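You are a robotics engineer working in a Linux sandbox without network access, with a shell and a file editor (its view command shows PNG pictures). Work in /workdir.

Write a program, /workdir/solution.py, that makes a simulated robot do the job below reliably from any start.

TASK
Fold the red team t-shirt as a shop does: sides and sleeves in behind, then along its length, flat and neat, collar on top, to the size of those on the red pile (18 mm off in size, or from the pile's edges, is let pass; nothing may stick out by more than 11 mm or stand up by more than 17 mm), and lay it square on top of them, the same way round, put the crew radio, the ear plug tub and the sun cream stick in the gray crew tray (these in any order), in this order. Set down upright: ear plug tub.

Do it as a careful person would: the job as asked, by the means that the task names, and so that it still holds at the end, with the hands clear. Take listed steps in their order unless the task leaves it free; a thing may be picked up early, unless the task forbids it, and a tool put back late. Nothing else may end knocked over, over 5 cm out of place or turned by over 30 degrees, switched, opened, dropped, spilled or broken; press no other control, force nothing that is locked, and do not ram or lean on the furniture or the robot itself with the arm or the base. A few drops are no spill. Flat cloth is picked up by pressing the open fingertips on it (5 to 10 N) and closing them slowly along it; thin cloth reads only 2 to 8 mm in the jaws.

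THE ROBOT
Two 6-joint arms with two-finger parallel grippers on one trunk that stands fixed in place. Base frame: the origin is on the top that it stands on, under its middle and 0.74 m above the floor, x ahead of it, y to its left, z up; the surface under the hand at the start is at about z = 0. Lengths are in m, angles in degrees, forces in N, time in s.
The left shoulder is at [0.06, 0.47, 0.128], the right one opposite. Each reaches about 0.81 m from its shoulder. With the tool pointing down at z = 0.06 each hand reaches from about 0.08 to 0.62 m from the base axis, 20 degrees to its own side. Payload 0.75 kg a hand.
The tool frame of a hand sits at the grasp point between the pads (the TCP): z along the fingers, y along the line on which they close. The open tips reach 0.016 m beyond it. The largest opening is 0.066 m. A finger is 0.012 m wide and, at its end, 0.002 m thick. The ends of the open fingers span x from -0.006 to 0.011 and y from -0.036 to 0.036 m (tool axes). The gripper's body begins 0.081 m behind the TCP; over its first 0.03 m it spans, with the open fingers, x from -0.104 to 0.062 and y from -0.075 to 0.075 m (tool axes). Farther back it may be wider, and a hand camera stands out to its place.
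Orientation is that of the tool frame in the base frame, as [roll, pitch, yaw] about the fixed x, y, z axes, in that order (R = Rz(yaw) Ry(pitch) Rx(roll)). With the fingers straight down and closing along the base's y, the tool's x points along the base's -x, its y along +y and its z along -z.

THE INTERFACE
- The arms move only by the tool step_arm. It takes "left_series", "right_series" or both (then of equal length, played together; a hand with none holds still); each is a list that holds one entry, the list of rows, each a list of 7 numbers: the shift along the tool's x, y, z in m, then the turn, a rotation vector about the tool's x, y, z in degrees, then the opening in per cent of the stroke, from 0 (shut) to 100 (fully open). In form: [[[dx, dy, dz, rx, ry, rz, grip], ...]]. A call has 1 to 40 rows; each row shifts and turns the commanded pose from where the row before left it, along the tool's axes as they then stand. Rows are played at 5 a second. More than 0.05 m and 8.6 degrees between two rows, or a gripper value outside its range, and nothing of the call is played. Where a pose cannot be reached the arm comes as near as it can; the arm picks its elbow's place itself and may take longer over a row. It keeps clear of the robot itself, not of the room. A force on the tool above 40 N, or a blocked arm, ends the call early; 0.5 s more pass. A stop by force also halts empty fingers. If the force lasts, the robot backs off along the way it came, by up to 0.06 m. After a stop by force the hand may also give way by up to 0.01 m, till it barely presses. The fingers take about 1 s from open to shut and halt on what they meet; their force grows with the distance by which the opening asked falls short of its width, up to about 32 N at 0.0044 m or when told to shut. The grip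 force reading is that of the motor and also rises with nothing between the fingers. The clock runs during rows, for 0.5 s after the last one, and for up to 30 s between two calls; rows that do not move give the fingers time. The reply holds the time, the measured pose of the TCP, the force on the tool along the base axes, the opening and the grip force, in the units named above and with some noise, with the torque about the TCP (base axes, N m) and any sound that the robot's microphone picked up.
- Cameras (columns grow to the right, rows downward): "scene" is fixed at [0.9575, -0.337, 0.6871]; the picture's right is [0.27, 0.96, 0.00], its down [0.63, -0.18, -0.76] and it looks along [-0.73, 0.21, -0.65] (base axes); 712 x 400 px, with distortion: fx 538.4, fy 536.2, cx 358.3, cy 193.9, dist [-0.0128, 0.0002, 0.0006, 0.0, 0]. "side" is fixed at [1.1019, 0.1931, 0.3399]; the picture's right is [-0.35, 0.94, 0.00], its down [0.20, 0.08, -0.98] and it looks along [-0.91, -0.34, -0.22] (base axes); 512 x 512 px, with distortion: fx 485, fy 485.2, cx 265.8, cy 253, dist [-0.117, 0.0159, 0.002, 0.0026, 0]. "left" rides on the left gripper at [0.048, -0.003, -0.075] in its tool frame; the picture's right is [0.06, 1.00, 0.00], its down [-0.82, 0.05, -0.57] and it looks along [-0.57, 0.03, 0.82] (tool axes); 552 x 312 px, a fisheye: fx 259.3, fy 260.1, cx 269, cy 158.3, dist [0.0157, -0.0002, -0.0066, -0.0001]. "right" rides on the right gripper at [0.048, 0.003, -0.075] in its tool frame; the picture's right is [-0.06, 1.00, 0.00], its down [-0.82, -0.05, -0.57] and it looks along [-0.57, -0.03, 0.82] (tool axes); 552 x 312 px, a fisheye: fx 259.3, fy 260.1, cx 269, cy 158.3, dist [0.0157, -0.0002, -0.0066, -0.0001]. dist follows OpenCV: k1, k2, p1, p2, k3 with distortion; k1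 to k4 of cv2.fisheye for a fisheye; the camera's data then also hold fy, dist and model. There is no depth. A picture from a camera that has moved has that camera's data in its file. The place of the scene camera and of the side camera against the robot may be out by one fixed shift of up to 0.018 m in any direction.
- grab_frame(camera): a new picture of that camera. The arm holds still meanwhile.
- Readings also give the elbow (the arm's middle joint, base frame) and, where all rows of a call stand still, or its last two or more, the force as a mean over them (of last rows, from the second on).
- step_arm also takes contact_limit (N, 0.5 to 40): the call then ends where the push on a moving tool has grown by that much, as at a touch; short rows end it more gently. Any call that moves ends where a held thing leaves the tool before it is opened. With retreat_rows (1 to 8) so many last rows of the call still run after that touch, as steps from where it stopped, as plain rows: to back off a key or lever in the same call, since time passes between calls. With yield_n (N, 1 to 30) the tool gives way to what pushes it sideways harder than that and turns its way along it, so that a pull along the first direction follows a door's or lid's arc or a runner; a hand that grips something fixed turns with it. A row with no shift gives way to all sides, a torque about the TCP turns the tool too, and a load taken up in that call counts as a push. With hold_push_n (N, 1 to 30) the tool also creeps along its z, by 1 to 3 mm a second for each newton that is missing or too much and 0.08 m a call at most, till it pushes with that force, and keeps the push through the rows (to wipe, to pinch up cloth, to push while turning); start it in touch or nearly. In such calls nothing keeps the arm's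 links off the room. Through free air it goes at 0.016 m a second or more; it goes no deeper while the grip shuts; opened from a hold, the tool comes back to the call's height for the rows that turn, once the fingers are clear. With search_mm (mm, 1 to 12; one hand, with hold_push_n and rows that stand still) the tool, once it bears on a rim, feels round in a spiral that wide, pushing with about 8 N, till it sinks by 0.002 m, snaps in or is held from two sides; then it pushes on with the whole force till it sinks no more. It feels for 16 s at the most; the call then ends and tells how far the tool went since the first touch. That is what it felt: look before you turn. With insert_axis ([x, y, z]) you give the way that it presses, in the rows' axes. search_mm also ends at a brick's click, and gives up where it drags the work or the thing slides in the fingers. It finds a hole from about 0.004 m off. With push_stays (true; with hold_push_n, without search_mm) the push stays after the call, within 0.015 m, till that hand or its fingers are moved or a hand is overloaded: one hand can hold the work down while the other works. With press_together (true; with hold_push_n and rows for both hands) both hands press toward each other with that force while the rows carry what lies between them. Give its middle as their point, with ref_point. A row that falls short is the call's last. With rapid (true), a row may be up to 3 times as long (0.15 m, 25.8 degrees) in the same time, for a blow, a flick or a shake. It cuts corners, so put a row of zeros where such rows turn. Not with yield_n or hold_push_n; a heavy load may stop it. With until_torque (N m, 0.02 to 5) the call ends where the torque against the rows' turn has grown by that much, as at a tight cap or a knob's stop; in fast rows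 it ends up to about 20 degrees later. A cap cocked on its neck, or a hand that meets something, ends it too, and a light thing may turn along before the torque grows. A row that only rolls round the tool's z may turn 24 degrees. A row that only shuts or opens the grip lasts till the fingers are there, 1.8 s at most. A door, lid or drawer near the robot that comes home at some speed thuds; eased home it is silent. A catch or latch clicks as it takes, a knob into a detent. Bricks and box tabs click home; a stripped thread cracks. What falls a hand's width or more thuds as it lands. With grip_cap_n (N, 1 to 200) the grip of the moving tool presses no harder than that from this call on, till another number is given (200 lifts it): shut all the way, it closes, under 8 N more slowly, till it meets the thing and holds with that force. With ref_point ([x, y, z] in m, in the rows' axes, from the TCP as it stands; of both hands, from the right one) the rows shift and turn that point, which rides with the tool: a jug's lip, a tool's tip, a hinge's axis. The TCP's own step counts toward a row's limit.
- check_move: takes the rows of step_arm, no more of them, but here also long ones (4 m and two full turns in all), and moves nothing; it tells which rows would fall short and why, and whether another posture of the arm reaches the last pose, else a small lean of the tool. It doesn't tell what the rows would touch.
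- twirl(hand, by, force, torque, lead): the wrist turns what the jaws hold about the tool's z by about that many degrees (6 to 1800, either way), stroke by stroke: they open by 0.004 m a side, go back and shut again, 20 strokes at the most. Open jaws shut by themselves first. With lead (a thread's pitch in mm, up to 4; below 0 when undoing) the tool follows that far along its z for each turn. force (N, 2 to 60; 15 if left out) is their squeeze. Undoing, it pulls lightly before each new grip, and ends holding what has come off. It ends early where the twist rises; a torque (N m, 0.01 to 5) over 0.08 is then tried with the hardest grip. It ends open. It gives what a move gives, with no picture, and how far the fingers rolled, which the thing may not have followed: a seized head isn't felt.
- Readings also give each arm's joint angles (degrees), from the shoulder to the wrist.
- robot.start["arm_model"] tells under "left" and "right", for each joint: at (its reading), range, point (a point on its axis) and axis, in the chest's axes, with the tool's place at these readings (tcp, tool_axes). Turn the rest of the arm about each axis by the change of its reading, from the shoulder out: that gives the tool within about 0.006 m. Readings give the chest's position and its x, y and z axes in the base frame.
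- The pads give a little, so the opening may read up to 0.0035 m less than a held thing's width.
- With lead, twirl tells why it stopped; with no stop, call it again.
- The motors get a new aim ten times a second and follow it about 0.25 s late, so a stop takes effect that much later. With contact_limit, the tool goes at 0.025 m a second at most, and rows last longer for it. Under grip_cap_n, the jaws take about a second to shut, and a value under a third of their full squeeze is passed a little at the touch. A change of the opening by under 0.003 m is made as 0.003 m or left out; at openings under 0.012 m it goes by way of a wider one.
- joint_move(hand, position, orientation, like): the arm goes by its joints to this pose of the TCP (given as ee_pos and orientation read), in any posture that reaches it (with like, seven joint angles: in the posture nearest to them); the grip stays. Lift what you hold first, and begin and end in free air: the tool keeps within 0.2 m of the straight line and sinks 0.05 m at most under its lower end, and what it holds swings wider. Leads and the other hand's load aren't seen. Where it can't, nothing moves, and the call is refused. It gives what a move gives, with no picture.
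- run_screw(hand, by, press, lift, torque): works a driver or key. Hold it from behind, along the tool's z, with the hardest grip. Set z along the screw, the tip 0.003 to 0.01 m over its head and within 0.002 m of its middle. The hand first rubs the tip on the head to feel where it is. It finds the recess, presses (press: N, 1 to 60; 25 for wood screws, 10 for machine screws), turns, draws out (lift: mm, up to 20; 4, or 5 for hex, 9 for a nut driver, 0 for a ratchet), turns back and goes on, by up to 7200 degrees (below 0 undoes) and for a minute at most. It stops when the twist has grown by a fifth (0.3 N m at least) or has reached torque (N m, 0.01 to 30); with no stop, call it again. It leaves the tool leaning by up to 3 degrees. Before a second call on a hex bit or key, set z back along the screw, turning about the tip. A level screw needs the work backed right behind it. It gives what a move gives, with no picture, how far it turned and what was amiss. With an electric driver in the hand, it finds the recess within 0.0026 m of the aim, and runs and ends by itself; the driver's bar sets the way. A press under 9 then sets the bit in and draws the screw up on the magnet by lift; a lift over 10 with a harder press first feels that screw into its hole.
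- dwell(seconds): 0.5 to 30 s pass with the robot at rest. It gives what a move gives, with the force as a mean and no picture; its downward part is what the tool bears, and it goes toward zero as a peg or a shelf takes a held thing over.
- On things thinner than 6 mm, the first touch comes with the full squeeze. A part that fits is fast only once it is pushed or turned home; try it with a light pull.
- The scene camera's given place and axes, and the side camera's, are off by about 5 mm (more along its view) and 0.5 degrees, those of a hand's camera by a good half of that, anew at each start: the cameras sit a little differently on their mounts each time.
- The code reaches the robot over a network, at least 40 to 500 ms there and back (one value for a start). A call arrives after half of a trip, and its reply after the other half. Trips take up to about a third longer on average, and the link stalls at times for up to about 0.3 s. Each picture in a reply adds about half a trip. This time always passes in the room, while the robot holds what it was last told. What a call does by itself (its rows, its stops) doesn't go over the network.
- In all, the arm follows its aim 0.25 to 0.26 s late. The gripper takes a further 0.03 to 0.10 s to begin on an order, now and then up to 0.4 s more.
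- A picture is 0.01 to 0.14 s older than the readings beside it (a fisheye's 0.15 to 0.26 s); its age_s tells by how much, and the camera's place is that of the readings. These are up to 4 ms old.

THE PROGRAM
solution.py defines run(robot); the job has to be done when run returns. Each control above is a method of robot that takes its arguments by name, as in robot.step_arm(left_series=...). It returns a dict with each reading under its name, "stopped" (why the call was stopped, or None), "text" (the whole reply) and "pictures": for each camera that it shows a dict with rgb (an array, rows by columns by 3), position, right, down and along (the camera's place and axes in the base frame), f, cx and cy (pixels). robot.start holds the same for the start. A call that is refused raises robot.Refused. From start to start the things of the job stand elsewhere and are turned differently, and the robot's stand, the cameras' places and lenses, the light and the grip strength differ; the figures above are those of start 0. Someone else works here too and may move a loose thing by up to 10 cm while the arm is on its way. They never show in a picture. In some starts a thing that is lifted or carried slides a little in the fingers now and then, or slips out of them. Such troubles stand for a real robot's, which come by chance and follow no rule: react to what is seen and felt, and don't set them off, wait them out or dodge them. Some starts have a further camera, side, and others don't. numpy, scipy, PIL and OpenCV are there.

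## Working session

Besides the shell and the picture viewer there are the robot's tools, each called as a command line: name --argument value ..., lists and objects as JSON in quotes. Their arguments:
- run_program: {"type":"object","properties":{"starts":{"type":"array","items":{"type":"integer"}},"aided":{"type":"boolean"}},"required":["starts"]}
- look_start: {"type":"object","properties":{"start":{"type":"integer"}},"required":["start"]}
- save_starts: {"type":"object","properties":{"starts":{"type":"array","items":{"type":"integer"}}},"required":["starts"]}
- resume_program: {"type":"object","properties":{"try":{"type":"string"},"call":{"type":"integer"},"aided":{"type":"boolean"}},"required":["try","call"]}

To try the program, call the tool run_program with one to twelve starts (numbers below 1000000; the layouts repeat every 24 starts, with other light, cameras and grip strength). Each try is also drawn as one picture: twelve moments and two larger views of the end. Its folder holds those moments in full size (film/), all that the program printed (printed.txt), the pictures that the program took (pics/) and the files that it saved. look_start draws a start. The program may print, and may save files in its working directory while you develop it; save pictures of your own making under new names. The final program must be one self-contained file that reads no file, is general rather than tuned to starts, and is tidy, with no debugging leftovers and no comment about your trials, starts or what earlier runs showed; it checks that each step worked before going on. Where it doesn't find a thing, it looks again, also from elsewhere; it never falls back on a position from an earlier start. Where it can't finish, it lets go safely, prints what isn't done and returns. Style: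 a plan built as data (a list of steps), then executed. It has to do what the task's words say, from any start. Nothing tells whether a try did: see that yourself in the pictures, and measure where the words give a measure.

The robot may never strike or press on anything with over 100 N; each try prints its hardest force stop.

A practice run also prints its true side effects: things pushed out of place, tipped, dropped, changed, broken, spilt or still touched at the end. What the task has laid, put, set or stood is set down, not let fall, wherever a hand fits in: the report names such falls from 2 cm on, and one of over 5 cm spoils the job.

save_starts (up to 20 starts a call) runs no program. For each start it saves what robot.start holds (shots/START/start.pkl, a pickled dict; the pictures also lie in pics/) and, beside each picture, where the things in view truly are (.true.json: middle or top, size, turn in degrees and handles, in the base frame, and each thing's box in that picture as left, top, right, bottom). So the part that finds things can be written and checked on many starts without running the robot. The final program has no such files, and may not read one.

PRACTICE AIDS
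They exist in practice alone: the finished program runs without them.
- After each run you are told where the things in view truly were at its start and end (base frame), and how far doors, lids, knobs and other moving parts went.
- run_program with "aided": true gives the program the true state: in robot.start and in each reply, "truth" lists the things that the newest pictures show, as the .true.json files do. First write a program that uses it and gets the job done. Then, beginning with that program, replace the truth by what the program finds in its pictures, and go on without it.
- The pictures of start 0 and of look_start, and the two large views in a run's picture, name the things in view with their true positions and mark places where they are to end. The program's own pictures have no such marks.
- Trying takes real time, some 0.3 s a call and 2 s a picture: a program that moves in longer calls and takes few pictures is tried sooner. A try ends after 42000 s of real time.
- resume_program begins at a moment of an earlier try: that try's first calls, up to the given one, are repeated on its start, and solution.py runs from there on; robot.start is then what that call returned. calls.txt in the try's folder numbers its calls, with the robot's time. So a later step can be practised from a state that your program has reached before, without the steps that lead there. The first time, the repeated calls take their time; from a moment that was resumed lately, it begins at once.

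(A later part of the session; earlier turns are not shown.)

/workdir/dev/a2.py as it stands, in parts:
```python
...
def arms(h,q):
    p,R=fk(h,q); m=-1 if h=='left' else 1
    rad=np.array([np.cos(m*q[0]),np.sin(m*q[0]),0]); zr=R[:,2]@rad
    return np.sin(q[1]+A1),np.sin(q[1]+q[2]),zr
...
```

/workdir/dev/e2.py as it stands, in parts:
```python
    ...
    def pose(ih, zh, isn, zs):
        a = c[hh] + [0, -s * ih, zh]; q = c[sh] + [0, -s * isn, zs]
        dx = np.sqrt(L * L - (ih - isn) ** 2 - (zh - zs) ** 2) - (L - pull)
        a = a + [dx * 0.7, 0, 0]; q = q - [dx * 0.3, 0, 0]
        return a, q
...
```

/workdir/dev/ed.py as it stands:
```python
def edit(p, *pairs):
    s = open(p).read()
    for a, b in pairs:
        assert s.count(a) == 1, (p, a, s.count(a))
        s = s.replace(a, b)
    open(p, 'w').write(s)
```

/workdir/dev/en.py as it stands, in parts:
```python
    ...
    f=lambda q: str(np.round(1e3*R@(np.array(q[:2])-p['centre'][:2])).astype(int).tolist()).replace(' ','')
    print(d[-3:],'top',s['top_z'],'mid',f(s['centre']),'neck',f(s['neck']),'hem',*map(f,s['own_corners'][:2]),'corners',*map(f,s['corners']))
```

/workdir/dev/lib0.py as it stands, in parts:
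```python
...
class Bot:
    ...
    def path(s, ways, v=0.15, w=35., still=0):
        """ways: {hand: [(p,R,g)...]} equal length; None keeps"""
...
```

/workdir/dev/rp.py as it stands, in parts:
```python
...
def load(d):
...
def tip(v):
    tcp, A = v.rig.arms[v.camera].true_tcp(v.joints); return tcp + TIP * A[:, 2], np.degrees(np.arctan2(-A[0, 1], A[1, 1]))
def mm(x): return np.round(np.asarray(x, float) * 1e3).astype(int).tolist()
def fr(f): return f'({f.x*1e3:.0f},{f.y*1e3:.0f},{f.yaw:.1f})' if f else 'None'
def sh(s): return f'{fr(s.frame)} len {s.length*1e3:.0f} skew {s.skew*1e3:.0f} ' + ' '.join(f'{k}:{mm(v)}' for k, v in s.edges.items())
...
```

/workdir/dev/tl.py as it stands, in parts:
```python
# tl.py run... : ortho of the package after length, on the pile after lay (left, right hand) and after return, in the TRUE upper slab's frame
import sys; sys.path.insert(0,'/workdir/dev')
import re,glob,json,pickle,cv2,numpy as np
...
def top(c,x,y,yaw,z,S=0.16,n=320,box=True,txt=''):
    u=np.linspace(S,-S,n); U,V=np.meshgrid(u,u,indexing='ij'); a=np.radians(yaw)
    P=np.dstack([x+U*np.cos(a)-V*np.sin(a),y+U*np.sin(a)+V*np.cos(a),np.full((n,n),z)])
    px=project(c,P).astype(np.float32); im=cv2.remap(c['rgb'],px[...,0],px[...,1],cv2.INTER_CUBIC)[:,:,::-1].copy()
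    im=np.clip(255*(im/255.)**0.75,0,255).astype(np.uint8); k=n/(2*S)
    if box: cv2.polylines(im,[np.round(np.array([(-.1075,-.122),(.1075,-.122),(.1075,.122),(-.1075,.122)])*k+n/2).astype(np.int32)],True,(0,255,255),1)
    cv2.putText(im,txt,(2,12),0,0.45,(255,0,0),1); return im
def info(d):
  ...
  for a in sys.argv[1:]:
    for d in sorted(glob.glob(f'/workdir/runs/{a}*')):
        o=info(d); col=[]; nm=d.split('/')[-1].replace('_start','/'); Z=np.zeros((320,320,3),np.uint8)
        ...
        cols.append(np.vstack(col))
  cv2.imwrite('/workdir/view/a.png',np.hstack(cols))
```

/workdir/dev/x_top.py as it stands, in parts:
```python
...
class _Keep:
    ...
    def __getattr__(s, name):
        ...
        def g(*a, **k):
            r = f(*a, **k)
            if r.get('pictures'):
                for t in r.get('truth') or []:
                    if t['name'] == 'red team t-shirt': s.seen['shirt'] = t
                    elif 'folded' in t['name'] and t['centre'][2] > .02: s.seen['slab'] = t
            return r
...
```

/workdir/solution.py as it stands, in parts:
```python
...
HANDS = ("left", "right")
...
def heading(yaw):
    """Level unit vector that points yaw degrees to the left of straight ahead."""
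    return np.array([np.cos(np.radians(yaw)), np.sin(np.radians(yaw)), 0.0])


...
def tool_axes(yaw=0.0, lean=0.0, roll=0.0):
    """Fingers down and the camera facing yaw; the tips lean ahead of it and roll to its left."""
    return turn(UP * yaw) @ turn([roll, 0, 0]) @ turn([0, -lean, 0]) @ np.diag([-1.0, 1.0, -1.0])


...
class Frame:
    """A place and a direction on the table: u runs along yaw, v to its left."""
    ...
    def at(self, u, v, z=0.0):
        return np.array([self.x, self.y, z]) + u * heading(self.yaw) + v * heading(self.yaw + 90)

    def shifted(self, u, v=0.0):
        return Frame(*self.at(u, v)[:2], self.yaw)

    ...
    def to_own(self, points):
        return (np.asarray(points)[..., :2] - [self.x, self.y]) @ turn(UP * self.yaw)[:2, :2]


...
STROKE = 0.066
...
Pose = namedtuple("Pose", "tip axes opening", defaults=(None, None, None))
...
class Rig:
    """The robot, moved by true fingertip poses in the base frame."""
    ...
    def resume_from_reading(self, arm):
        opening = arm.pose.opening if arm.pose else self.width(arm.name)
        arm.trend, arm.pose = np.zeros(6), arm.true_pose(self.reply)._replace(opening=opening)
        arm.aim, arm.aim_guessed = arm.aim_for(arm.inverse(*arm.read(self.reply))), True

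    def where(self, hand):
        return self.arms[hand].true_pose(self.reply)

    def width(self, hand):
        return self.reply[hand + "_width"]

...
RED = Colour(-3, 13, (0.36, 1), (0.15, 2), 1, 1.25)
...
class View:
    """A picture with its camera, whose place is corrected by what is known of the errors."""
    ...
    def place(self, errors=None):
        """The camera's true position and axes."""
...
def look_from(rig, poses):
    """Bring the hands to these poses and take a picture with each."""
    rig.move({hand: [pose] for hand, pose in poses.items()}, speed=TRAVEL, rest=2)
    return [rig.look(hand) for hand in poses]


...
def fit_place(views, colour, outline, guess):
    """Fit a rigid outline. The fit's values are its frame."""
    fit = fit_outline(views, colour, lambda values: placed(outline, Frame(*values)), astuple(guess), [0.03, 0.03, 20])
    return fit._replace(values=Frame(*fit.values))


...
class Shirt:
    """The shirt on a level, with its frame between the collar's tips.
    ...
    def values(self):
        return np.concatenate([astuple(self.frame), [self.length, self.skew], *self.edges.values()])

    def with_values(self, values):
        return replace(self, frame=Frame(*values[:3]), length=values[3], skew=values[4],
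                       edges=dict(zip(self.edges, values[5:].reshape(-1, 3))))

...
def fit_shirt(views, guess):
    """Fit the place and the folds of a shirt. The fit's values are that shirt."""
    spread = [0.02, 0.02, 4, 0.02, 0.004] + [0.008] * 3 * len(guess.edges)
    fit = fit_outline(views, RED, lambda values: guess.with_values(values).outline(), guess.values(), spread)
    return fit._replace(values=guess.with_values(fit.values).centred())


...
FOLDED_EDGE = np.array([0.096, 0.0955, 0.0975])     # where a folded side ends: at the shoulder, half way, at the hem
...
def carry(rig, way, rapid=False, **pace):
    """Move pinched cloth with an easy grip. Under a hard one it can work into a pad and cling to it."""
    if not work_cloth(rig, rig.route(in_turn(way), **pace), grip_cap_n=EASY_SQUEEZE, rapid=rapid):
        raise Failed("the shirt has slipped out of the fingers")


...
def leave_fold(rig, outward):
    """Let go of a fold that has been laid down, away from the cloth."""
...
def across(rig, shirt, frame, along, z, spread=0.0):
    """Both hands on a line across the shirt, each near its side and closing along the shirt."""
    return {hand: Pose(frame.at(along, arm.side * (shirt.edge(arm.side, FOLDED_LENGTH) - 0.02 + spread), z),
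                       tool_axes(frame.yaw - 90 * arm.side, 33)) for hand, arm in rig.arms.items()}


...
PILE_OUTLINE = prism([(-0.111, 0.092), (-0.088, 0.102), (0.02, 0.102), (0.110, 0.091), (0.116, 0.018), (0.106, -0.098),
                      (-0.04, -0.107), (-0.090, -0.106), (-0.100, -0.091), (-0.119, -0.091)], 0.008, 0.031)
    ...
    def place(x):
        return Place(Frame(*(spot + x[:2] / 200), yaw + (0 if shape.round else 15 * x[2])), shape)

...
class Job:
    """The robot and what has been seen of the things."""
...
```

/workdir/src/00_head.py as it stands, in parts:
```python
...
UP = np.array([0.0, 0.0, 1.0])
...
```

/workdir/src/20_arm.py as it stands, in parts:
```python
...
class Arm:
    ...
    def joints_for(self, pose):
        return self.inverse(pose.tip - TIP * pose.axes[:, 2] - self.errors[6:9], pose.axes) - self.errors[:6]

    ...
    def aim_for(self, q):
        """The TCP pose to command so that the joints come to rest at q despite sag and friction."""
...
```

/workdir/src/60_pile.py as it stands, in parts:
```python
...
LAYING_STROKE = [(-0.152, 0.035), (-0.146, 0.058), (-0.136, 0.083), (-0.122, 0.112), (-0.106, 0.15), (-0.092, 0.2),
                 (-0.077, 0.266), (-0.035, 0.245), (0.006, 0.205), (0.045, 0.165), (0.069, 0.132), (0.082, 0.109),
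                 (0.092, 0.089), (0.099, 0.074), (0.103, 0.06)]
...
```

```bash
cd /workdir && export OMP_NUM_THREADS=1 && cat > dev/mkst.py <<'EOF'
# mkst.py run_start...: state before the lay of unaided runs -> dev/states.pkl
import sys; sys.path.insert(0,'/workdir/dev')
from rp import *
S=pickle.load(open('/workdir/dev/states.pkl','rb')) if os.path.exists('/workdir/dev/states.pkl') else {}
for a in sys.argv[1:]:
    nm,call=a.split(':'); d='/workdir/runs/'+nm
    rig,views=load(d)
    allp=[(a,b) for a,b in zip(views,views[1:]) if a.camera=='left' and b.camera=='right' and b.n==a.n+1]
    pairs=[(a,b) for a,b in allp if abs(tip(a)[1]-tip(b)[1])<8 and abs(tip(a)[0][2]-.2)<.012 and a.n>100]
    a,b=pairs[0]; yaw=(tip(a)[1]+tip(b)[1])/2; g=Frame(*((tip(a)[0]+tip(b)[0])/2)[:2],yaw).shifted(.15)
    pv=[v for v in views if v.n<a.n and v.camera=='left' and tip(v)[0][2]>.235][-1]
    p=fit_place([pv],RED,PILE_OUTLINE,g).values
    short=[(a,b) for a,b in allp if abs(tip(a)[1]-tip(b)[1])>160 and abs(tip(a)[0][2]-.22)<.012 and tip(a)[0][0]<.27]
    m=(tip(short[0][0])[0]+tip(short[0][1])[0])/2; f=Shirt(Frame(m[0]-.122,m[1],0),.244,{-1:FOLDED_EDGE,1:FOLDED_EDGE})
    for q in short: f=fit_shirt(list(q),f).values
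    t=[float(l.split()[1]) for l in open(d+'/calls.txt') if l.split()[0]==call][0]
    S[t]=dict(name=nm,scene=rig.scene_errors.tolist(),errors=[rig.arms[h].errors.tolist() for h in HANDS],pile=[float(x) for x in astuple(p)],shirt=[float(x) for x in f.values()])
    print(nm,t,fr(p),sh(f))
pickle.dump(S,open('/workdir/dev/states.pkl','wb'))
EOF
python dev/mkst.py 099_start278:128 099_start281:128
cat > dev/x_lay5.py <<'EOF'


def run(robot):
    import pickle, json
    st = STATES[min(STATES, key=lambda t: abs(t - robot.start['time_s']))]
    rig = Rig(robot); job = Job(rig); rig.scene_errors = np.array(st['scene'])
    for h, e in zip(HANDS, st['errors']):
        a = rig.arms[h]; a.errors = np.array(e); rig.resume_from_reading(a); a.pose = a.pose._replace(opening=0)
    pile = job.pile = Frame(*st['pile'])
    shirt = Shirt(Frame(0, 0, 0), .244, {-1: FOLDED_EDGE, 1: FOLDED_EDGE}).with_values(np.array(st['shirt']))
    out = dict(name=st['name'], variant=NAME, grip=[rig.width(h) for h in HANDS], pile=st['pile'], views=[], truth=[],
               hands=[[np.r_[pile.to_own(rig.where(h).tip), rig.where(h).tip[2]] for h in HANDS]])
    def look(camera):
        r = robot.grab_frame(camera=camera); v = View(rig, camera, r['pictures'][camera])
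        p, A = v.place(); c = dict(v.picture); c['position'] = p; c['right'], c['down'], c['along'] = A.T; c['name'] = camera
        out['views'].append(c); out['truth'].append(r.get('truth')); return v
    rig.look = look
    look('scene'); t0 = rig.reply['time_s']
    lay(job, rig, shirt, pile)
    out['took'] = rig.reply['time_s'] - t0
    out['hands'].append([np.r_[pile.to_own(rig.where(h).tip), rig.where(h).tip[2]] for h in HANDS]); out['grip'] += [rig.width(h) for h in HANDS]
    rig.park = lambda *a: None
    leave_fold(rig, heading(pile.yaw))
    look_from(rig, {hand: Pose(job.pile.at(-0.15, 0.11 * arm.side, 0.2), tool_axes(job.pile.yaw), STROKE) for hand, arm in rig.arms.items()})
    look('scene')
    pickle.dump(out, open('out.pkl', 'wb'))

def lay(job, rig, shirt, pile):
    carry(rig, [across(rig, shirt, pile, along / 1e3, z / 1e3, SPREAD) for along, z in PATH], rapid=True, speed=0.74, turn_speed=120)
SPREAD = 0.002
BASE = [(-152, 35), (-146, 58), (-136, 83), (-122, 112), (-106, 150), (-92, 200), (-77, 266), (-35, 245), (6, 205), (45, 165), (69, 132), (82, 109), (92, 89), (99, 74), (103, 60)]
PATH = BASE
EOF
cat > dev/l5.sh <<'EOF'
#!/bin/bash
# l5.sh name 'settings'
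cd /workdir; { cat src/[0-9]*.py dev/x_lay5.py; python -c "import pickle;print('STATES =',pickle.load(open('dev/states.pkl','rb')))"; echo "NAME='$1'"; echo "$2"; } > solution.py; python -c "import solution"
EOF
chmod +x dev/l5.sh
cat > dev/l5.py <<'EOF'
import sys; sys.path.insert(0,'/workdir/dev')
from rp import *
from tl import top
ims=[]
for a in sys.argv[1:]:
  for d in sorted(glob.glob(f'/workdir/runs/{a}*')):
    o=pickle.load(open(d+'/out.pkl','rb')); T=[]
    for tr in (o['truth'][0],o['truth'][-1]):
        s=next((t for t in tr if t['name']=='red team t-shirt'),None); p=next((t for t in tr if 'folded' in t['name'] and t['centre'][2]>.02),None); T.append((s,p))
    for tr in o['truth'][1:]:
        for t in tr:
            if 'folded' in t['name'] and t['centre'][2]>.02: T[1]=(T[1][0],t)
    F=[Frame(*p['centre'][:2],p['yaw']-90) if p else None for s,p in T]; p=F[1] or F[0]; E=[];half=[]
    for c,side in zip(o['views'][-3:-1],(1,-1)):
        im=top(c,p.x,p.y,p.yaw,0.058,box=False).astype(float); red=(im[...,2]>1.25*im[...,1])&(im[...,2]>45); red=ndimage.binary_opening(red,iterations=1)
        red=red[:,:160] if side>0 else red[:,:159:-1]
        e=np.where(red.any(1),160-red.argmax(1),0); E.append([int(e[200:285].max()),int(e[160]),int(e[60])])
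        im=top(c,p.x,p.y,p.yaw,0.058); half.append(im[:,:160] if side>0 else im[:,160:])
    im=np.hstack(half); cv2.putText(im,o['name'][-3:]+' '+o['variant'],(2,12),0,0.45,(255,0,0),1); ims.append(im); s=T[1][0]
    print(f"{d.split('/')[-1][:3]} {o['name'][-3:]} {o['variant']} t{o['took']:.1f} grip{np.round(np.array(o['grip'])*1e3,1).tolist()} L{E[0]} R{E[1]} w{E[0][0]+E[1][0]} slide{mm(F[0].to_own(F[1].at(0,0))) if F[1] else '?'} top{s['top_z']} neck{mm(p.to_own(s['neck']))} hem,slv{mm(p.to_own(s['own_corners']))}".replace(', ',','))
    if os.environ.get('B'): s=T[0][0]; print('   before neck',mm(p.to_own(s['neck'])),mm(p.to_own(s['own_corners'])),'hands',mm(o['hands']))
while len(ims)%min(4,len(ims)): ims.append(np.zeros_like(ims[0]))
cv2.imwrite('/workdir/view/a.png',np.vstack([np.hstack(ims[i:i+4]) for i in range(0,len(ims),4)]))
EOF
dev/l5.sh base ''
```

```text
099_start278 241.5 (470,-10,-1.3) (97,-18,1.9) len 238 skew -2 -1:[78, 108, 94] 1:[79, 106, 95]
099_start281 240.4 (488,41,-0.4) (94,45,-0.7) len 237 skew -2 -1:[84, 105, 90] 1:[86, 101, 92]
```

resume_program --try "099_start278" --call 128 --aided true

```text
start 278: the program ran to its end; ended at 254 s after 7 calls; force stops 0; side effects: te pile was pushed out of place; picture: runs/100_start278/film.png
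truly, at the start (base frame, m): red team t-shirt middle [0.321, 0.0, 0.002], its own corners (two of the hem, then the upper outer ends) [[0.581, -0.182, 0.002], [0.581, 0.182, 0.003], [0.194, 0.274, 0.003], [0.194, -0.274, 0.003]], the middle of its top edge [0.097, 0.0, 0.002], 100% lying open; crew radio middle [0.389, -0.239, 0.015], turned 91.0 degrees; gray crew tray top [0.335, -0.4, 0.004], turned 90.0 degrees; ear plug tub middle [0.55, -0.398, 0.023], turned 118.0 degrees; sun cream stick middle [0.525, -0.329, 0.035], turned 122.0 degrees; folded team t-shirt middle [0.361, 0.419, 0.031], turned 107.0 degrees; folded team t-shirt middle [0.363, 0.41, 0.01], turned 105.0 degrees; gray crew tray middle [0.335, -0.4, 0.015], turned 90.0 degrees
truly, at the end (base frame, m): red team t-shirt middle [0.478, -0.01, 0.052], its own corners (two of the hem, then the upper outer ends) [[0.358, -0.081, 0.05], [0.349, 0.032, 0.052], [0.41, -0.03, 0.047], [0.427, 0.015, 0.049]], the middle of its top edge [0.363, 0.01, 0.053], 30% lying open; crew radio middle [0.389, -0.239, 0.015], turned 91.0 degrees; gray crew tray top [0.335, -0.4, 0.004], turned 90.0 degrees; ear plug tub middle [0.55, -0.398, 0.023], turned 118.0 degrees; sun cream stick middle [0.525, -0.329, 0.035], turned 122.0 degrees; folded team t-shirt middle [0.474, -0.009, 0.031], turned 90.0 degrees; folded team t-shirt middle [0.471, -0.009, 0.01], turned 90.0 degrees; gray crew tray middle [0.335, -0.4, 0.015], turned 90.0 degrees
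```

resume_program --try "099_start281" --call 128 --aided true

```text
start 281: the program ran to its end; ended at 253 s after 7 calls; force stops 0; side effects: te pile was pushed out of place; picture: runs/101_start281/film.png
truly, at the start (base frame, m): red team t-shirt middle [0.321, 0.05, 0.002], its own corners (two of the hem, then the upper outer ends) [[0.581, -0.132, 0.002], [0.581, 0.232, 0.003], [0.194, 0.324, 0.003], [0.194, -0.224, 0.003]], the middle of its top edge [0.097, 0.05, 0.002], 100% lying open; crew radio middle [0.422, -0.208, 0.015], turned 80.0 degrees; gray crew tray top [0.335, -0.35, 0.004], turned 90.0 degrees; ear plug tub middle [0.53, -0.242, 0.023], turned 66.0 degrees; sun cream stick middle [0.476, -0.404, 0.035], turned 100.0 degrees; folded team t-shirt middle [0.35, 0.502, 0.031], turned 109.0 degrees; folded team t-shirt middle [0.352, 0.493, 0.01], turned 106.0 degrees; gray crew tray middle [0.335, -0.35, 0.015], turned 90.0 degrees
truly, at the end (base frame, m): red team t-shirt middle [0.502, 0.03, 0.052], its own corners (two of the hem, then the upper outer ends) [[0.382, -0.037, 0.048], [0.381, 0.064, 0.05], [0.444, -0.019, 0.055], [0.439, 0.058, 0.05]], the middle of its top edge [0.388, 0.024, 0.049], 28% lying open; crew radio middle [0.422, -0.208, 0.015], turned 80.0 degrees; gray crew tray top [0.335, -0.35, 0.004], turned 90.0 degrees; ear plug tub middle [0.53, -0.242, 0.023], turned 66.0 degrees; sun cream stick middle [0.476, -0.404, 0.035], turned 100.0 degrees; folded team t-shirt middle [0.483, 0.038, 0.031], turned 90.0 degrees; folded team t-shirt middle [0.484, 0.039, 0.01], turned 90.0 degrees; gray crew tray middle [0.335, -0.35, 0.015], turned 90.0 degrees
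```

```bash
cd /workdir && export OMP_NUM_THREADS=1 && B=1 python dev/l5.py 100 101; ls runs/100_start278/film
```

```text
100 278 base t4.2 grip[5.9,4.8,5.9,5.0] L[122,112,97] R[115,111,100] w237 slide[0,0] top0.078 neck[-111,19] hem,slv[[-116,-72],[-125,41],[-64,-21],[-47,24]]
   before neck [-349, -1] [[-185, -48], [-187, 24], [-265, -72], [-268, 50]] hands [[[-154, 71, 18], [-142, -79, 17]], [[103, 76, 70], [103, -72, 69]]]
101 281 base t4.3 grip[6.1,3.6,6.3,4.2] L[109,106,94] R[125,115,96] w234 slide[0,0] top0.081 neck[-95,-14] hem,slv[[-101,-75],[-102,26],[-39,-57],[-44,20]]
   before neck [-359, 9] [[-197, -32], [-202, 39], [-276, -79], [-272, 72]] hands [[[-170, 73, 16], [-172, -69, 16]], [[102, 70, 69], [103, -70, 68]]]
00_0s.png
01_17s.png
02_35s.png
03_54s.png
04_74s.png
05_94s.png
06_110s.png
07_136s.png
08_159s.png
09_194s.png
10_231s.png
11_254s.png
```

View /workdir/runs/101_start281/film.png

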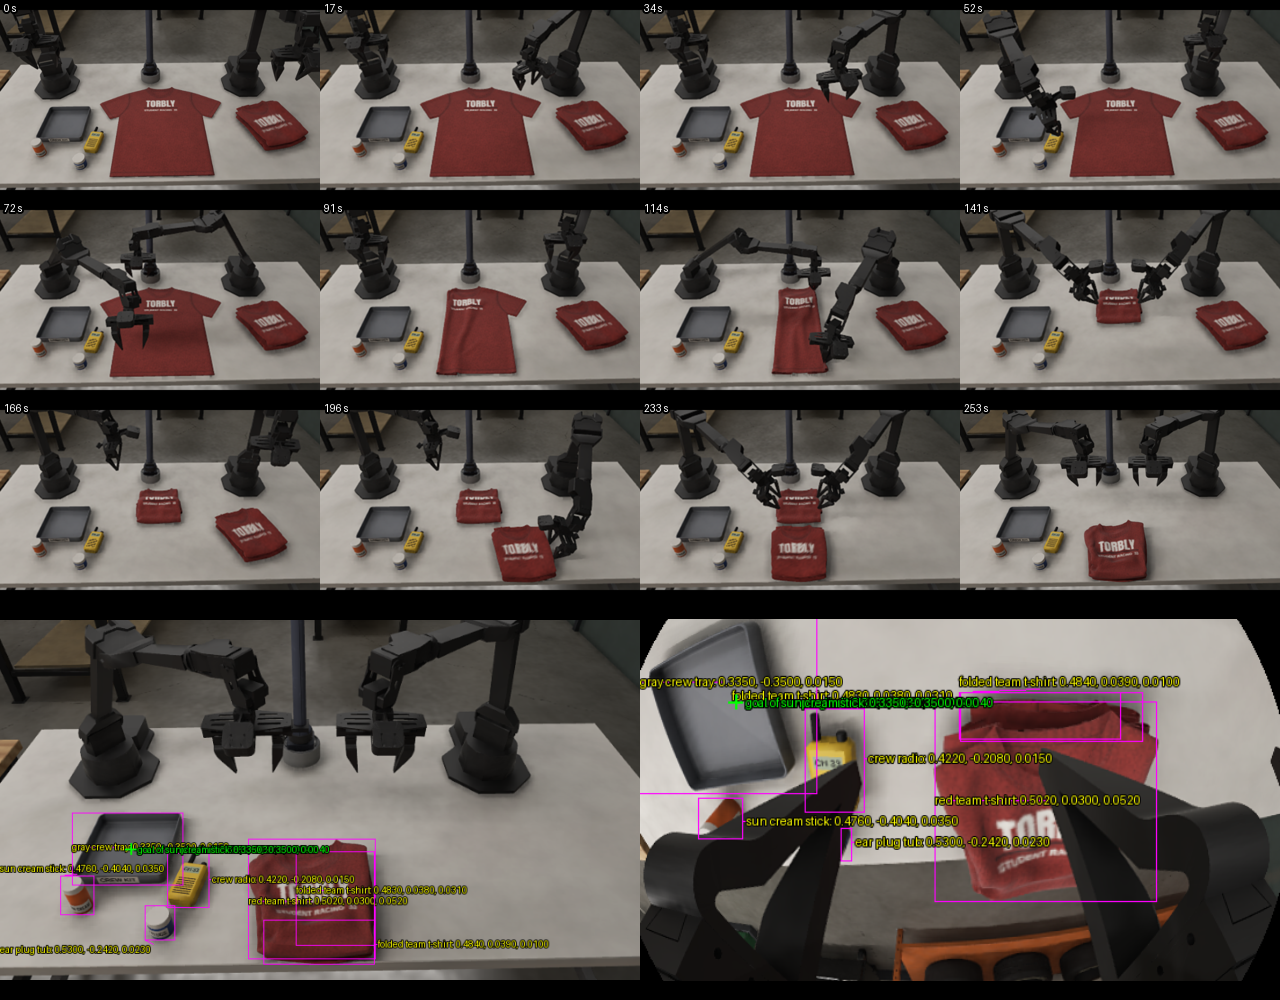

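```bash
cd /workdir && export OMP_NUM_THREADS=1 && cp view/a.png view/b.png && python dev/fu.py 099_start278 099_start281 && python - <<'EOF'
import cv2,numpy as np
a=cv2.imread('/workdir/view/a.png'); b=cv2.imread('/workdir/view/b.png')
cv2.imwrite('/workdir/view/c.png',np.hstack([b,a[:320,:640]]))
EOF
```

```text
099/278 lay w236 | L[123,119,109] R[117,113,107] w240 fit u[-131,111] v[-117,118] seen 0.89
099/281 lay w236 | L[105,105,98] R[129,128,111] w234 fit u[-135,114] v[-127,104] seen 0.88
```

View /workdir/view/c.png

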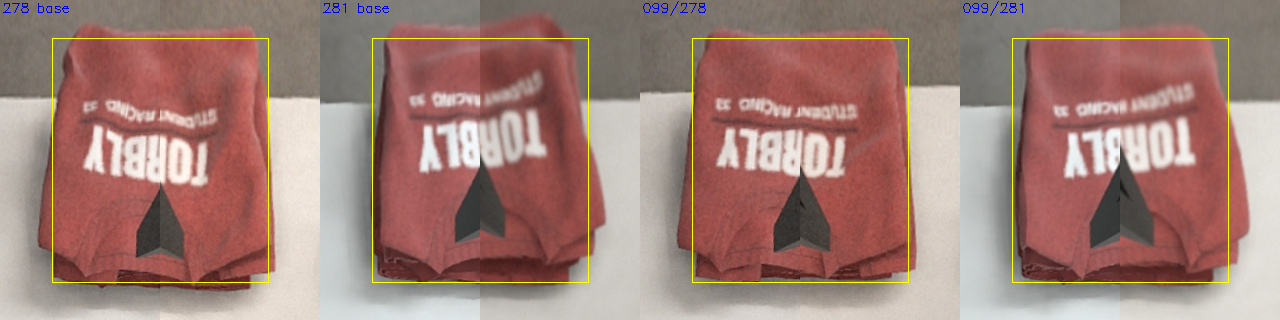

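```bash
cd /workdir && export OMP_NUM_THREADS=1 && python - <<'EOF'
import sys; sys.path.insert(0,'dev')
from ed import edit
edit('dev/x_lay5.py',("a.pose = a.pose._replace(opening=0)\n","""a.pose = a.pose._replace(opening=0, tip=a.pose.tip * [1, 1, 0] + 0.015 * UP)
        q = a.joints_for(a.pose); a.trend = np.clip((q - a.joints_for(a.pose._replace(tip=a.pose.tip - 0.014 * UP))) / 0.1, -1, 1); a.aim = a.aim_for(q)
"""))
EOF
dev/l5.sh mid 'PATH=[(-152,35), (-140,65), (-118,105), (-85,160), (-40,210), (10,195), (50,155), (75,120), (90,92), (99,74), (103,60)]'
```

```text
(no output)
```

resume_program --try "099_start278" --call 128 --aided true

```text
start 278: the program ran to its end; ended at 253 s after 7 calls; force stops 0; side effects: te pile was pushed out of place; picture: runs/102_start278/film.png
truly, at the start (base frame, m): red team t-shirt middle [0.321, 0.0, 0.002], its own corners (two of the hem, then the upper outer ends) [[0.581, -0.182, 0.002], [0.581, 0.182, 0.003], [0.194, 0.274, 0.003], [0.194, -0.274, 0.003]], the middle of its top edge [0.097, 0.0, 0.002], 100% lying open; crew radio middle [0.389, -0.239, 0.015], turned 91.0 degrees; gray crew tray top [0.335, -0.4, 0.004], turned 90.0 degrees; ear plug tub middle [0.55, -0.398, 0.023], turned 118.0 degrees; sun cream stick middle [0.525, -0.329, 0.035], turned 122.0 degrees; folded team t-shirt middle [0.361, 0.419, 0.031], turned 107.0 degrees; folded team t-shirt middle [0.363, 0.41, 0.01], turned 105.0 degrees; gray crew tray middle [0.335, -0.4, 0.015], turned 90.0 degrees
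truly, at the end (base frame, m): red team t-shirt middle [0.473, -0.012, 0.052], its own corners (two of the hem, then the upper outer ends) [[0.349, -0.065, 0.049], [0.352, 0.016, 0.053], [0.43, -0.067, 0.055], [0.439, 0.041, 0.051]], the middle of its top edge [0.356, 0.009, 0.054], 28% lying open; crew radio middle [0.389, -0.239, 0.015], turned 91.0 degrees; gray crew tray top [0.335, -0.4, 0.004], turned 90.0 degrees; ear plug tub middle [0.55, -0.398, 0.023], turned 118.0 degrees; sun cream stick middle [0.525, -0.329, 0.035], turned 122.0 degrees; folded team t-shirt middle [0.474, -0.009, 0.031], turned 90.0 degrees; folded team t-shirt middle [0.471, -0.009, 0.01], turned 90.0 degrees; gray crew tray middle [0.335, -0.4, 0.015], turned 90.0 degrees
```

resume_program --try "099_start281" --call 128 --aided true

```text
start 281: the program ran to its end; ended at 251 s after 7 calls; force stops 0; side effects: te pile was pushed out of place; picture: runs/103_start281/film.png
truly, at the start (base frame, m): red team t-shirt middle [0.321, 0.05, 0.002], its own corners (two of the hem, then the upper outer ends) [[0.581, -0.132, 0.002], [0.581, 0.232, 0.003], [0.194, 0.324, 0.003], [0.194, -0.224, 0.003]], the middle of its top edge [0.097, 0.05, 0.002], 100% lying open; crew radio middle [0.422, -0.208, 0.015], turned 80.0 degrees; gray crew tray top [0.335, -0.35, 0.004], turned 90.0 degrees; ear plug tub middle [0.53, -0.242, 0.023], turned 66.0 degrees; sun cream stick middle [0.476, -0.404, 0.035], turned 100.0 degrees; folded team t-shirt middle [0.35, 0.502, 0.031], turned 109.0 degrees; folded team t-shirt middle [0.352, 0.493, 0.01], turned 106.0 degrees; gray crew tray middle [0.335, -0.35, 0.015], turned 90.0 degrees
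truly, at the end (base frame, m): red team t-shirt middle [0.495, 0.031, 0.053], its own corners (two of the hem, then the upper outer ends) [[0.368, -0.013, 0.05], [0.368, 0.064, 0.051], [0.469, -0.048, 0.058], [0.456, 0.094, 0.051]], the middle of its top edge [0.381, 0.029, 0.049], 27% lying open; crew radio middle [0.422, -0.208, 0.015], turned 80.0 degrees; gray crew tray top [0.335, -0.35, 0.004], turned 90.0 degrees; ear plug tub middle [0.53, -0.242, 0.023], turned 66.0 degrees; sun cream stick middle [0.476, -0.404, 0.035], turned 100.0 degrees; folded team t-shirt middle [0.486, 0.037, 0.031], turned 90.0 degrees; folded team t-shirt middle [0.484, 0.039, 0.01], turned 90.0 degrees; gray crew tray middle [0.335, -0.35, 0.015], turned 90.0 degrees
```

```bash
cd /workdir && export OMP_NUM_THREADS=1 && B=1 python dev/l5.py 102 103
```

```text
102 278 mid t3.4 grip[5.9,4.8,5.9,5.0] L[108,105,92] R[111,108,100] w219 slide[0,0] top0.072 neck[-118,18] hem,slv[[-125,-56],[-122,25],[-44,-58],[-35,50]]
   before neck [-349, -1] [[-185, -48], [-187, 24], [-265, -72], [-268, 50]] hands [[[-154, 71, 18], [-142, -79, 17]], [[99, 75, 63], [101, -74, 62]]]
103 281 mid t3.3 grip[6.1,3.6,6.5,4.2] L[110,107,96] R[109,100,92] w219 slide[3,-1] top0.075 neck[-105,-8] hem,slv[[-118,-50],[-118,27],[-17,-85],[-30,57]]
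   before neck [-362, 10] [[-200, -31], [-205, 40], [-279, -78], [-275, 73]] hands [[[-170, 73, 16], [-172, -69, 16]], [[99, 70, 60], [99, -70, 59]]]
```

```bash
cd /workdir && export OMP_NUM_THREADS=1
dev/l5.sh low 'PATH=[(-150,40), (-128,85), (-85,135), (-20,170), (35,150), (70,120), (90,92), (99,74), (103,60)]'
```

```text
(no output)
```

resume_program --try "099_start278" --call 128 --aided true

```text
start 278: the program ran to its end; ended at 253 s after 7 calls; force stops 0; side effects: te pile was pushed out of place; picture: runs/104_start278/film.png
truly, at the start (base frame, m): red team t-shirt middle [0.321, 0.0, 0.002], its own corners (two of the hem, then the upper outer ends) [[0.581, -0.182, 0.002], [0.581, 0.182, 0.003], [0.194, 0.274, 0.003], [0.194, -0.274, 0.003]], the middle of its top edge [0.097, 0.0, 0.002], 100% lying open; crew radio middle [0.389, -0.239, 0.015], turned 91.0 degrees; gray crew tray top [0.335, -0.4, 0.004], turned 90.0 degrees; ear plug tub middle [0.55, -0.398, 0.023], turned 118.0 degrees; sun cream stick middle [0.525, -0.329, 0.035], turned 122.0 degrees; folded team t-shirt middle [0.361, 0.419, 0.031], turned 107.0 degrees; folded team t-shirt middle [0.363, 0.41, 0.01], turned 105.0 degrees; gray crew tray middle [0.335, -0.4, 0.015], turned 90.0 degrees
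truly, at the end (base frame, m): red team t-shirt middle [0.474, -0.011, 0.052], its own corners (two of the hem, then the upper outer ends) [[0.351, -0.059, 0.051], [0.352, 0.019, 0.054], [0.432, -0.069, 0.055], [0.442, 0.045, 0.051]], the middle of its top edge [0.357, 0.009, 0.054], 27% lying open; crew radio middle [0.389, -0.239, 0.015], turned 91.0 degrees; gray crew tray top [0.335, -0.4, 0.004], turned 90.0 degrees; ear plug tub middle [0.55, -0.398, 0.023], turned 118.0 degrees; sun cream stick middle [0.525, -0.329, 0.035], turned 122.0 degrees; folded team t-shirt middle [0.474, -0.009, 0.031], turned 90.0 degrees; folded team t-shirt middle [0.471, -0.009, 0.01], turned 90.0 degrees; gray crew tray middle [0.335, -0.4, 0.015], turned 90.0 degrees
```

resume_program --try "099_start281" --call 128 --aided true

```text
start 281: the program ran to its end; ended at 251 s after 7 calls; force stops 0; side effects: te pile was pushed out of place; picture: runs/105_start281/film.png
truly, at the start (base frame, m): red team t-shirt middle [0.321, 0.05, 0.002], its own corners (two of the hem, then the upper outer ends) [[0.581, -0.132, 0.002], [0.581, 0.232, 0.003], [0.194, 0.324, 0.003], [0.194, -0.224, 0.003]], the middle of its top edge [0.097, 0.05, 0.002], 100% lying open; crew radio middle [0.422, -0.208, 0.015], turned 80.0 degrees; gray crew tray top [0.335, -0.35, 0.004], turned 90.0 degrees; ear plug tub middle [0.53, -0.242, 0.023], turned 66.0 degrees; sun cream stick middle [0.476, -0.404, 0.035], turned 100.0 degrees; folded team t-shirt middle [0.35, 0.502, 0.031], turned 109.0 degrees; folded team t-shirt middle [0.352, 0.493, 0.01], turned 106.0 degrees; gray crew tray middle [0.335, -0.35, 0.015], turned 90.0 degrees
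truly, at the end (base frame, m): red team t-shirt middle [0.492, 0.033, 0.053], its own corners (two of the hem, then the upper outer ends) [[0.368, -0.005, 0.052], [0.367, 0.068, 0.051], [0.47, -0.048, 0.061], [0.461, 0.101, 0.051]], the middle of its top edge [0.376, 0.029, 0.049], 27% lying open; crew radio middle [0.422, -0.208, 0.015], turned 80.0 degrees; gray crew tray top [0.335, -0.35, 0.004], turned 90.0 degrees; ear plug tub middle [0.53, -0.242, 0.023], turned 66.0 degrees; sun cream stick middle [0.476, -0.404, 0.035], turned 100.0 degrees; folded team t-shirt middle [0.483, 0.038, 0.031], turned 90.0 degrees; folded team t-shirt middle [0.484, 0.039, 0.01], turned 90.0 degrees; gray crew tray middle [0.335, -0.35, 0.015], turned 90.0 degrees
```

```bash
cd /workdir && export OMP_NUM_THREADS=1 && python dev/l5.py 102 103 104 105
```

```text
102 278 mid t3.4 grip[5.9,4.8,5.9,5.0] L[108,105,92] R[111,108,100] w219 slide[0,0] top0.072 neck[-118,18] hem,slv[[-125,-56],[-122,25],[-44,-58],[-35,50]]
103 281 mid t3.3 grip[6.1,3.6,6.5,4.2] L[110,107,96] R[109,100,92] w219 slide[3,-1] top0.075 neck[-105,-8] hem,slv[[-118,-50],[-118,27],[-17,-85],[-30,57]]
104 278 low t3.1 grip[5.9,4.8,5.9,5.0] L[107,105,92] R[107,106,100] w214 slide[0,0] top0.072 neck[-117,18] hem,slv[[-123,-50],[-122,28],[-42,-60],[-32,54]]
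105 281 low t2.9 grip[6.1,3.6,6.5,4.2] L[109,106,96] R[106,97,92] w215 slide[0,0] top0.074 neck[-107,-9] hem,slv[[-115,-43],[-116,30],[-13,-86],[-22,63]]
```

View /workdir/view/a.png

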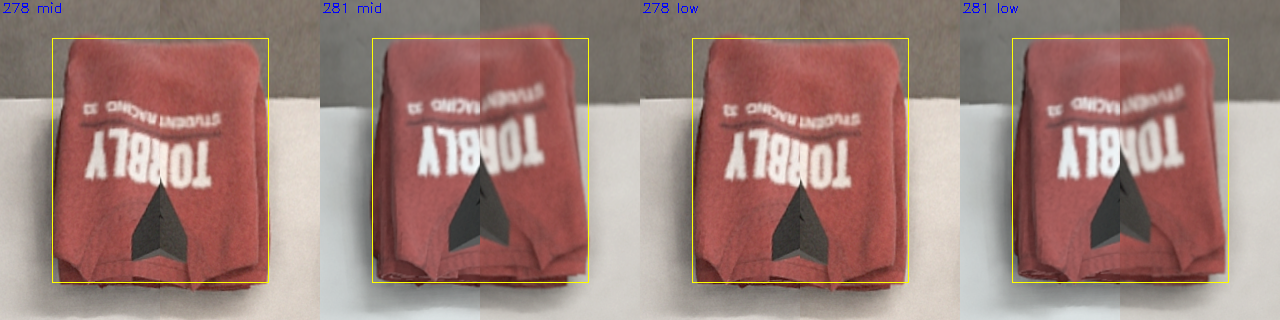

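```bash
cd /workdir && export OMP_NUM_THREADS=1; cat dev/b.sh dev/runner.py | head -120; python - <<'EOF'
import glob,sys,numpy as np
sys.path.insert(0,'dev')
from tl import info
for r in ('056','068','069','070','071','072'):
    s=r+': '
    for d in sorted(glob.glob(f'runs/{r}*')):
        try:
            o=info(d); s+=f"{d[-3:]}:{1e3*(o['lay'][0]-o['fetch'][0]):.0f} "
        except Exception as e: s+=d[-3:]+':? '
    print(s)
EOF
```

```text
#!/bin/bash
# b.sh 'settings' [checkpoint.json] [extra.py]
cd /workdir
cat src/[0-9]*.py dev/runner.py > solution.py
if [ -n "$2" ]; then echo "CK = json.loads(r'''$(cat $2)''')" >> solution.py; python3 -c "import json;print('resume at call',json.load(open('$2'))['call'])"; fi
echo "$1" >> solution.py
if [ -n "$3" ]; then cat $3 >> solution.py; fi
python3 -m py_compile solution.py; date

# ======================= dev runner =======================
import pickle, json, time, sys
from numpy import array
np.set_printoptions(linewidth=200, suppress=True, precision=4)
T0 = time.time(); VIEWS = []; CK = None; ONLY = None; STOP = None; SNAP = True; VERBOSE = True; SIDES = ('length', 'lay')
LOG = open('log.txt', 'w')
def P(*a):
    print(*a, file=LOG, flush=True)
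    if str(a[0]).startswith(('Not done', '== end', '   STOP', '   REFUSED')): print(*a, flush=True)
def mm(x): return np.round(np.asarray(x, float) * 1e3).astype(int).tolist()
def fr(f): return f'({f.x*1e3:.0f},{f.y*1e3:.0f},{f.yaw:.1f})' if f else 'None'
def sh(s): return f'{fr(s.frame)} len {s.length*1e3:.0f} skew {s.skew*1e3:.0f} ' + ' '.join(f'{k}:{mm(v)}' for k, v in s.edges.items())
class Counted:
    def __init__(s, robot, n=0): s._r = robot; s.n = n; s.start = robot.start; s.Refused = robot.Refused; s.truth = robot.start.get('truth'); s.merged = {}
    def __getattr__(s, name):
        f = getattr(s._r, name)
        def g(*a, **k):
            s.n += 1
            try: r = f(*a, **k)
            except s._r.Refused as e: P('   REFUSED', name, e); raise
            if r.get('truth'):
                s.truth = r['truth']
                if r.get('pictures'): s.merged.update({(t['name'], 'folded' in t['name'] and t['centre'][2] > 0.02): t for t in r['truth'] if 'centre' in t})
            if r.get('stopped') or 'out of reach' in r['text']: P('   STOP', s.n, name, r.get('stopped'), '|', r['text'][:300].replace('\n', ' '))
            if r.get('sound') or r.get('heard'): P('   SOUND', s.n, r.get('sound') or r.get('heard'))
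            return r
        return g
def say(rig, tag, hands=HANDS):
    L = rig.reply
    P(f"   {tag} #{rig.robot.n} t={L['time_s']:.1f} " + ' | '.join(f"{h[0]} {mm(rig.where(h).tip)} e{mm(rig.where(h).tip-rig.arms[h].pose.tip)} F{np.round(L[h+'_ft_force']).astype(int).tolist()} w{L[h+'_width']*1e3:.1f}" for h in hands))
def _wrap():
    g = globals()
    pp0 = g['push_pile']
    def pp(job, face, push, longest):
        P(f'   PUSH way {face.way} len {min(longest, push.length)*1e3:.0f}/{push.length*1e3:.0f} bend {push.first:.1f} {push.last:.1f} slant {push.slant:.1f} from {fr(job.pile)}'); pp0(job, face, push, longest); P('      -> pile', fr(job.pile))
    g['push_pile'] = pp
    look0, play0, fs0, fp0, st0, mo0 = Rig.look, Rig.play, g['fit_shirt'], g['fit_place'], g['spot_thing'], g['match_outline']
    def look(rig, camera):
        v = look0(rig, camera); p, A = v.place(); c = dict(v.picture); c['position'] = p; c['right'], c['down'], c['along'] = A.T; c['name'] = camera; c['truth'] = rig.robot.truth; c['call'] = rig.robot.n
        VIEWS.append(c); return v
    def play(rig, rows, **o):
        r = play0(rig, rows, **o)
        if VERBOSE and min(p[-1].tip[2] for p in rows.values()) < 0.075 or any(rig.arms[h].pose.opening == 0 for h in rows): say(rig, sys._getframe(3).f_code.co_name[:10] if sys._getframe(2).f_code.co_name == 'move' else sys._getframe(1).f_code.co_name[:10], list(rows))
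        return r
    def fs(views, guess):
        f = fs0(views, guess); P(f'   shirt guess {sh(guess)}\n   shirt fit   {sh(f.values)} misfit {f.misfit:.1f} seen {f.seen:.2f} [view {len(VIEWS)-1}]'); return f
    def fp(views, colour, outline, guess):
        f = fp0(views, colour, outline, guess); P(f"   {'pile' if colour is RED else 'tray'} guess {fr(guess)} fit {fr(f.values)} misfit {f.misfit:.1f} seen {f.seen:.2f} [view {len(VIEWS)-1}]"); return f
    def st(view, thing):
        r = st0(view, thing); P(f"   spot {thing.name} {fr(r.frame) + ('' if r.shape is thing.shapes[0] else ' LYING') if r else None} [view {len(VIEWS)-1}]"); return r
    def mo(*a, **k):
        r = mo0(*a, **k); P(f'   match {fr(r[0])} {r[1]:.2f}'); return r
    Rig.look, Rig.play, g['fit_shirt'], g['fit_place'], g['spot_thing'], g['match_outline'] = look, play, fs, fp, st, mo
def snap(rig, cams=('scene', 'side')):
    for c in cams:
        if c in rig.robot.start['pictures'] or c == 'scene':
            try: rig.look(c)
            except rig.robot.Refused: pass
def save(job, name, done):
    rig = job.rig
    with np.printoptions(precision=17, suppress=False):
        d = dict(call=rig.robot.n, done=sorted(x for x in done if x), scene=rig.scene_errors.tolist(), job={k: repr(getattr(job, k)) for k in ('shirt', 'pile', 'pile_home')})
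    for h, a in rig.arms.items():
        d[h] = dict(errors=a.errors.tolist(), aim=[x.tolist() for x in a.aim], pose=[a.pose.tip.tolist(), a.pose.axes.tolist(), float(a.pose.opening)], trend=a.trend.tolist())
    json.dump(d, open(f'ck_{name}.json', 'w'))
def load(job, d):
    rig = job.rig; rig.scene_errors = np.array(d['scene'])
    for h, a in rig.arms.items():
        e = d[h]; a.errors = np.array(e['errors']); a.aim = tuple(np.array(x) for x in e['aim']); a.pose = Pose(np.array(e['pose'][0]), np.array(e['pose'][1]), e['pose'][2]); a.trend = np.array(e['trend']); a.aim_guessed = False
    for k, v in d['job'].items(): setattr(job, k, eval(v))
def truths(rig):
    for t in rig.robot.merged.values():
        if t['name'] == 'red team t-shirt': P('   TRUE shirt corners', [mm(p) for p in t['corners']], 'own', [mm(p) for p in t['own_corners']], 'neck', mm(t['neck']), 'top', t['top_z'])
        elif any(k in t['name'] for k in ('folded', 'pile', 'tray', 'radio', 'tub', 'stick')) and 'centre' in t: P('   TRUE', t['name'], mm(t['centre']), t.get('yaw'), t.get('tilt', ''))
def run(robot):
    _wrap()
    job, done = Job(Rig(Counted(robot, CK['call'] if CK else 0))), {None}
    if CK: load(job, CK); done |= set(CK['done'])
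    for step in PLAN:
        if step.name in done or (ONLY and step.name not in ONLY): continue
        if step.needs not in done and not ONLY: P('Not done:', step.what); continue
        P(f"== {step.name} t={job.rig.reply['time_s']:.0f} real={time.time()-T0:.0f} call={job.rig.robot.n}"); VIEWS.clear(); ok = True
        try:
            perform(job, step); done.add(step.name)
        except (Failed, robot.Refused) as trouble:
            P(f'Not done: {step.what} ({trouble})'); ok = False; snap(job.rig); let_go(job.rig)
        finally:
            if step.name in SIDES and job.shirt: sides(job)
            if SNAP and step.name not in ('shirt', 'pile', 'stick', 'tub', 'radio'): snap(job.rig); truths(job.rig)
            pickle.dump(VIEWS, open(step.name + '.pkl', 'wb')); save(job, step.name, done)
        if step.name == 'shirt' and ok: P('   open shirt', sh(job.shirt))
        if step.name == STOP or (not ok and STOP): break
    P(f"== end t={job.rig.reply['time_s']:.0f} real={time.time()-T0:.0f} call={job.rig.robot.n}")
def sides(job, near=True):
    """low views of the shirt from both sides and from the collar end"""
    rig, s = job.rig, job.shirt; f = s.frame; z = s.level + 0.035
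    mid = min(s.length, 0.3) / 2
    try:
        look_from(rig, {h: Pose(f.at(mid, a.side * 0.22, z + 0.12), tool_axes(f.yaw - 90 * a.side, 0), STROKE) for h, a in rig.arms.items()})
        look_from(rig, {h: Pose(f.at(mid, a.side * 0.19, z + 0.03), tool_axes(f.yaw - 90 * a.side, 25), STROKE) for h, a in rig.arms.items()})
        rig.move({h: [Pose(f.at(mid, a.side * 0.22, z + 0.14))] for h, a in rig.arms.items()}, speed=TRAVEL)
        rig.park()
        if s.level:
            look_from(rig, {'left': Pose(f.at(-0.10, 0, z + 0.1), tool_axes(f.yaw, 0), STROKE)})
            look_from(rig, {'left': Pose(f.at(-0.09, 0, z + 0.03), tool_axes(f.yaw, 22), STROKE)})
            rig.move({'left': [Pose(f.at(-0.09, 0, z + 0.15))]}, speed=TRAVEL); rig.park(['left'])
    except Failed as e: P('   sides failed', e)
056: 133:? 146:? 
068: 148:? 150:? 151:? 160:? 162:? 164:? 
069: 145:? 147:? 148:? 151:? 155:? 156:? 160:? 161:? 164:? 165:? 166:? 167:? 
070: 145:0 148:0 155:17 156:7 160:22 161:0 166:0 167:0 170:1 173:0 177:0 181:20 
071: 168:0 169:0 170:0 171:32 172:0 173:0 174:0 175:0 176:0 177:0 178:0 179:7 
072: 180:0 181:0 182:0 183:0 184:0 185:0 186:0 187:1 188:0 189:2 190:16 191:0 
```

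```bash
cd /workdir && export OMP_NUM_THREADS=1 && cp -r src src_old10 && cat > /tmp/set.txt <<'EOF'
STOP='lay'; SIDES=()
LAYING_STROKE[:] = [(a/1e3, z/1e3) for a, z in [(-150,40), (-128,85), (-85,135), (-20,170), (35,150), (70,120), (90,92), (99,74), (103,60)]]
FOLD_LINE = {-1: np.array([0.096, 0.096]), 1: np.array([0.089, 0.096])}; FOLDED_EDGE = np.array([0.098, 0.097, 0.099])
EOF
dev/b.sh "$(cat /tmp/set.txt)"
```

```text
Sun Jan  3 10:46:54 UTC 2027
```

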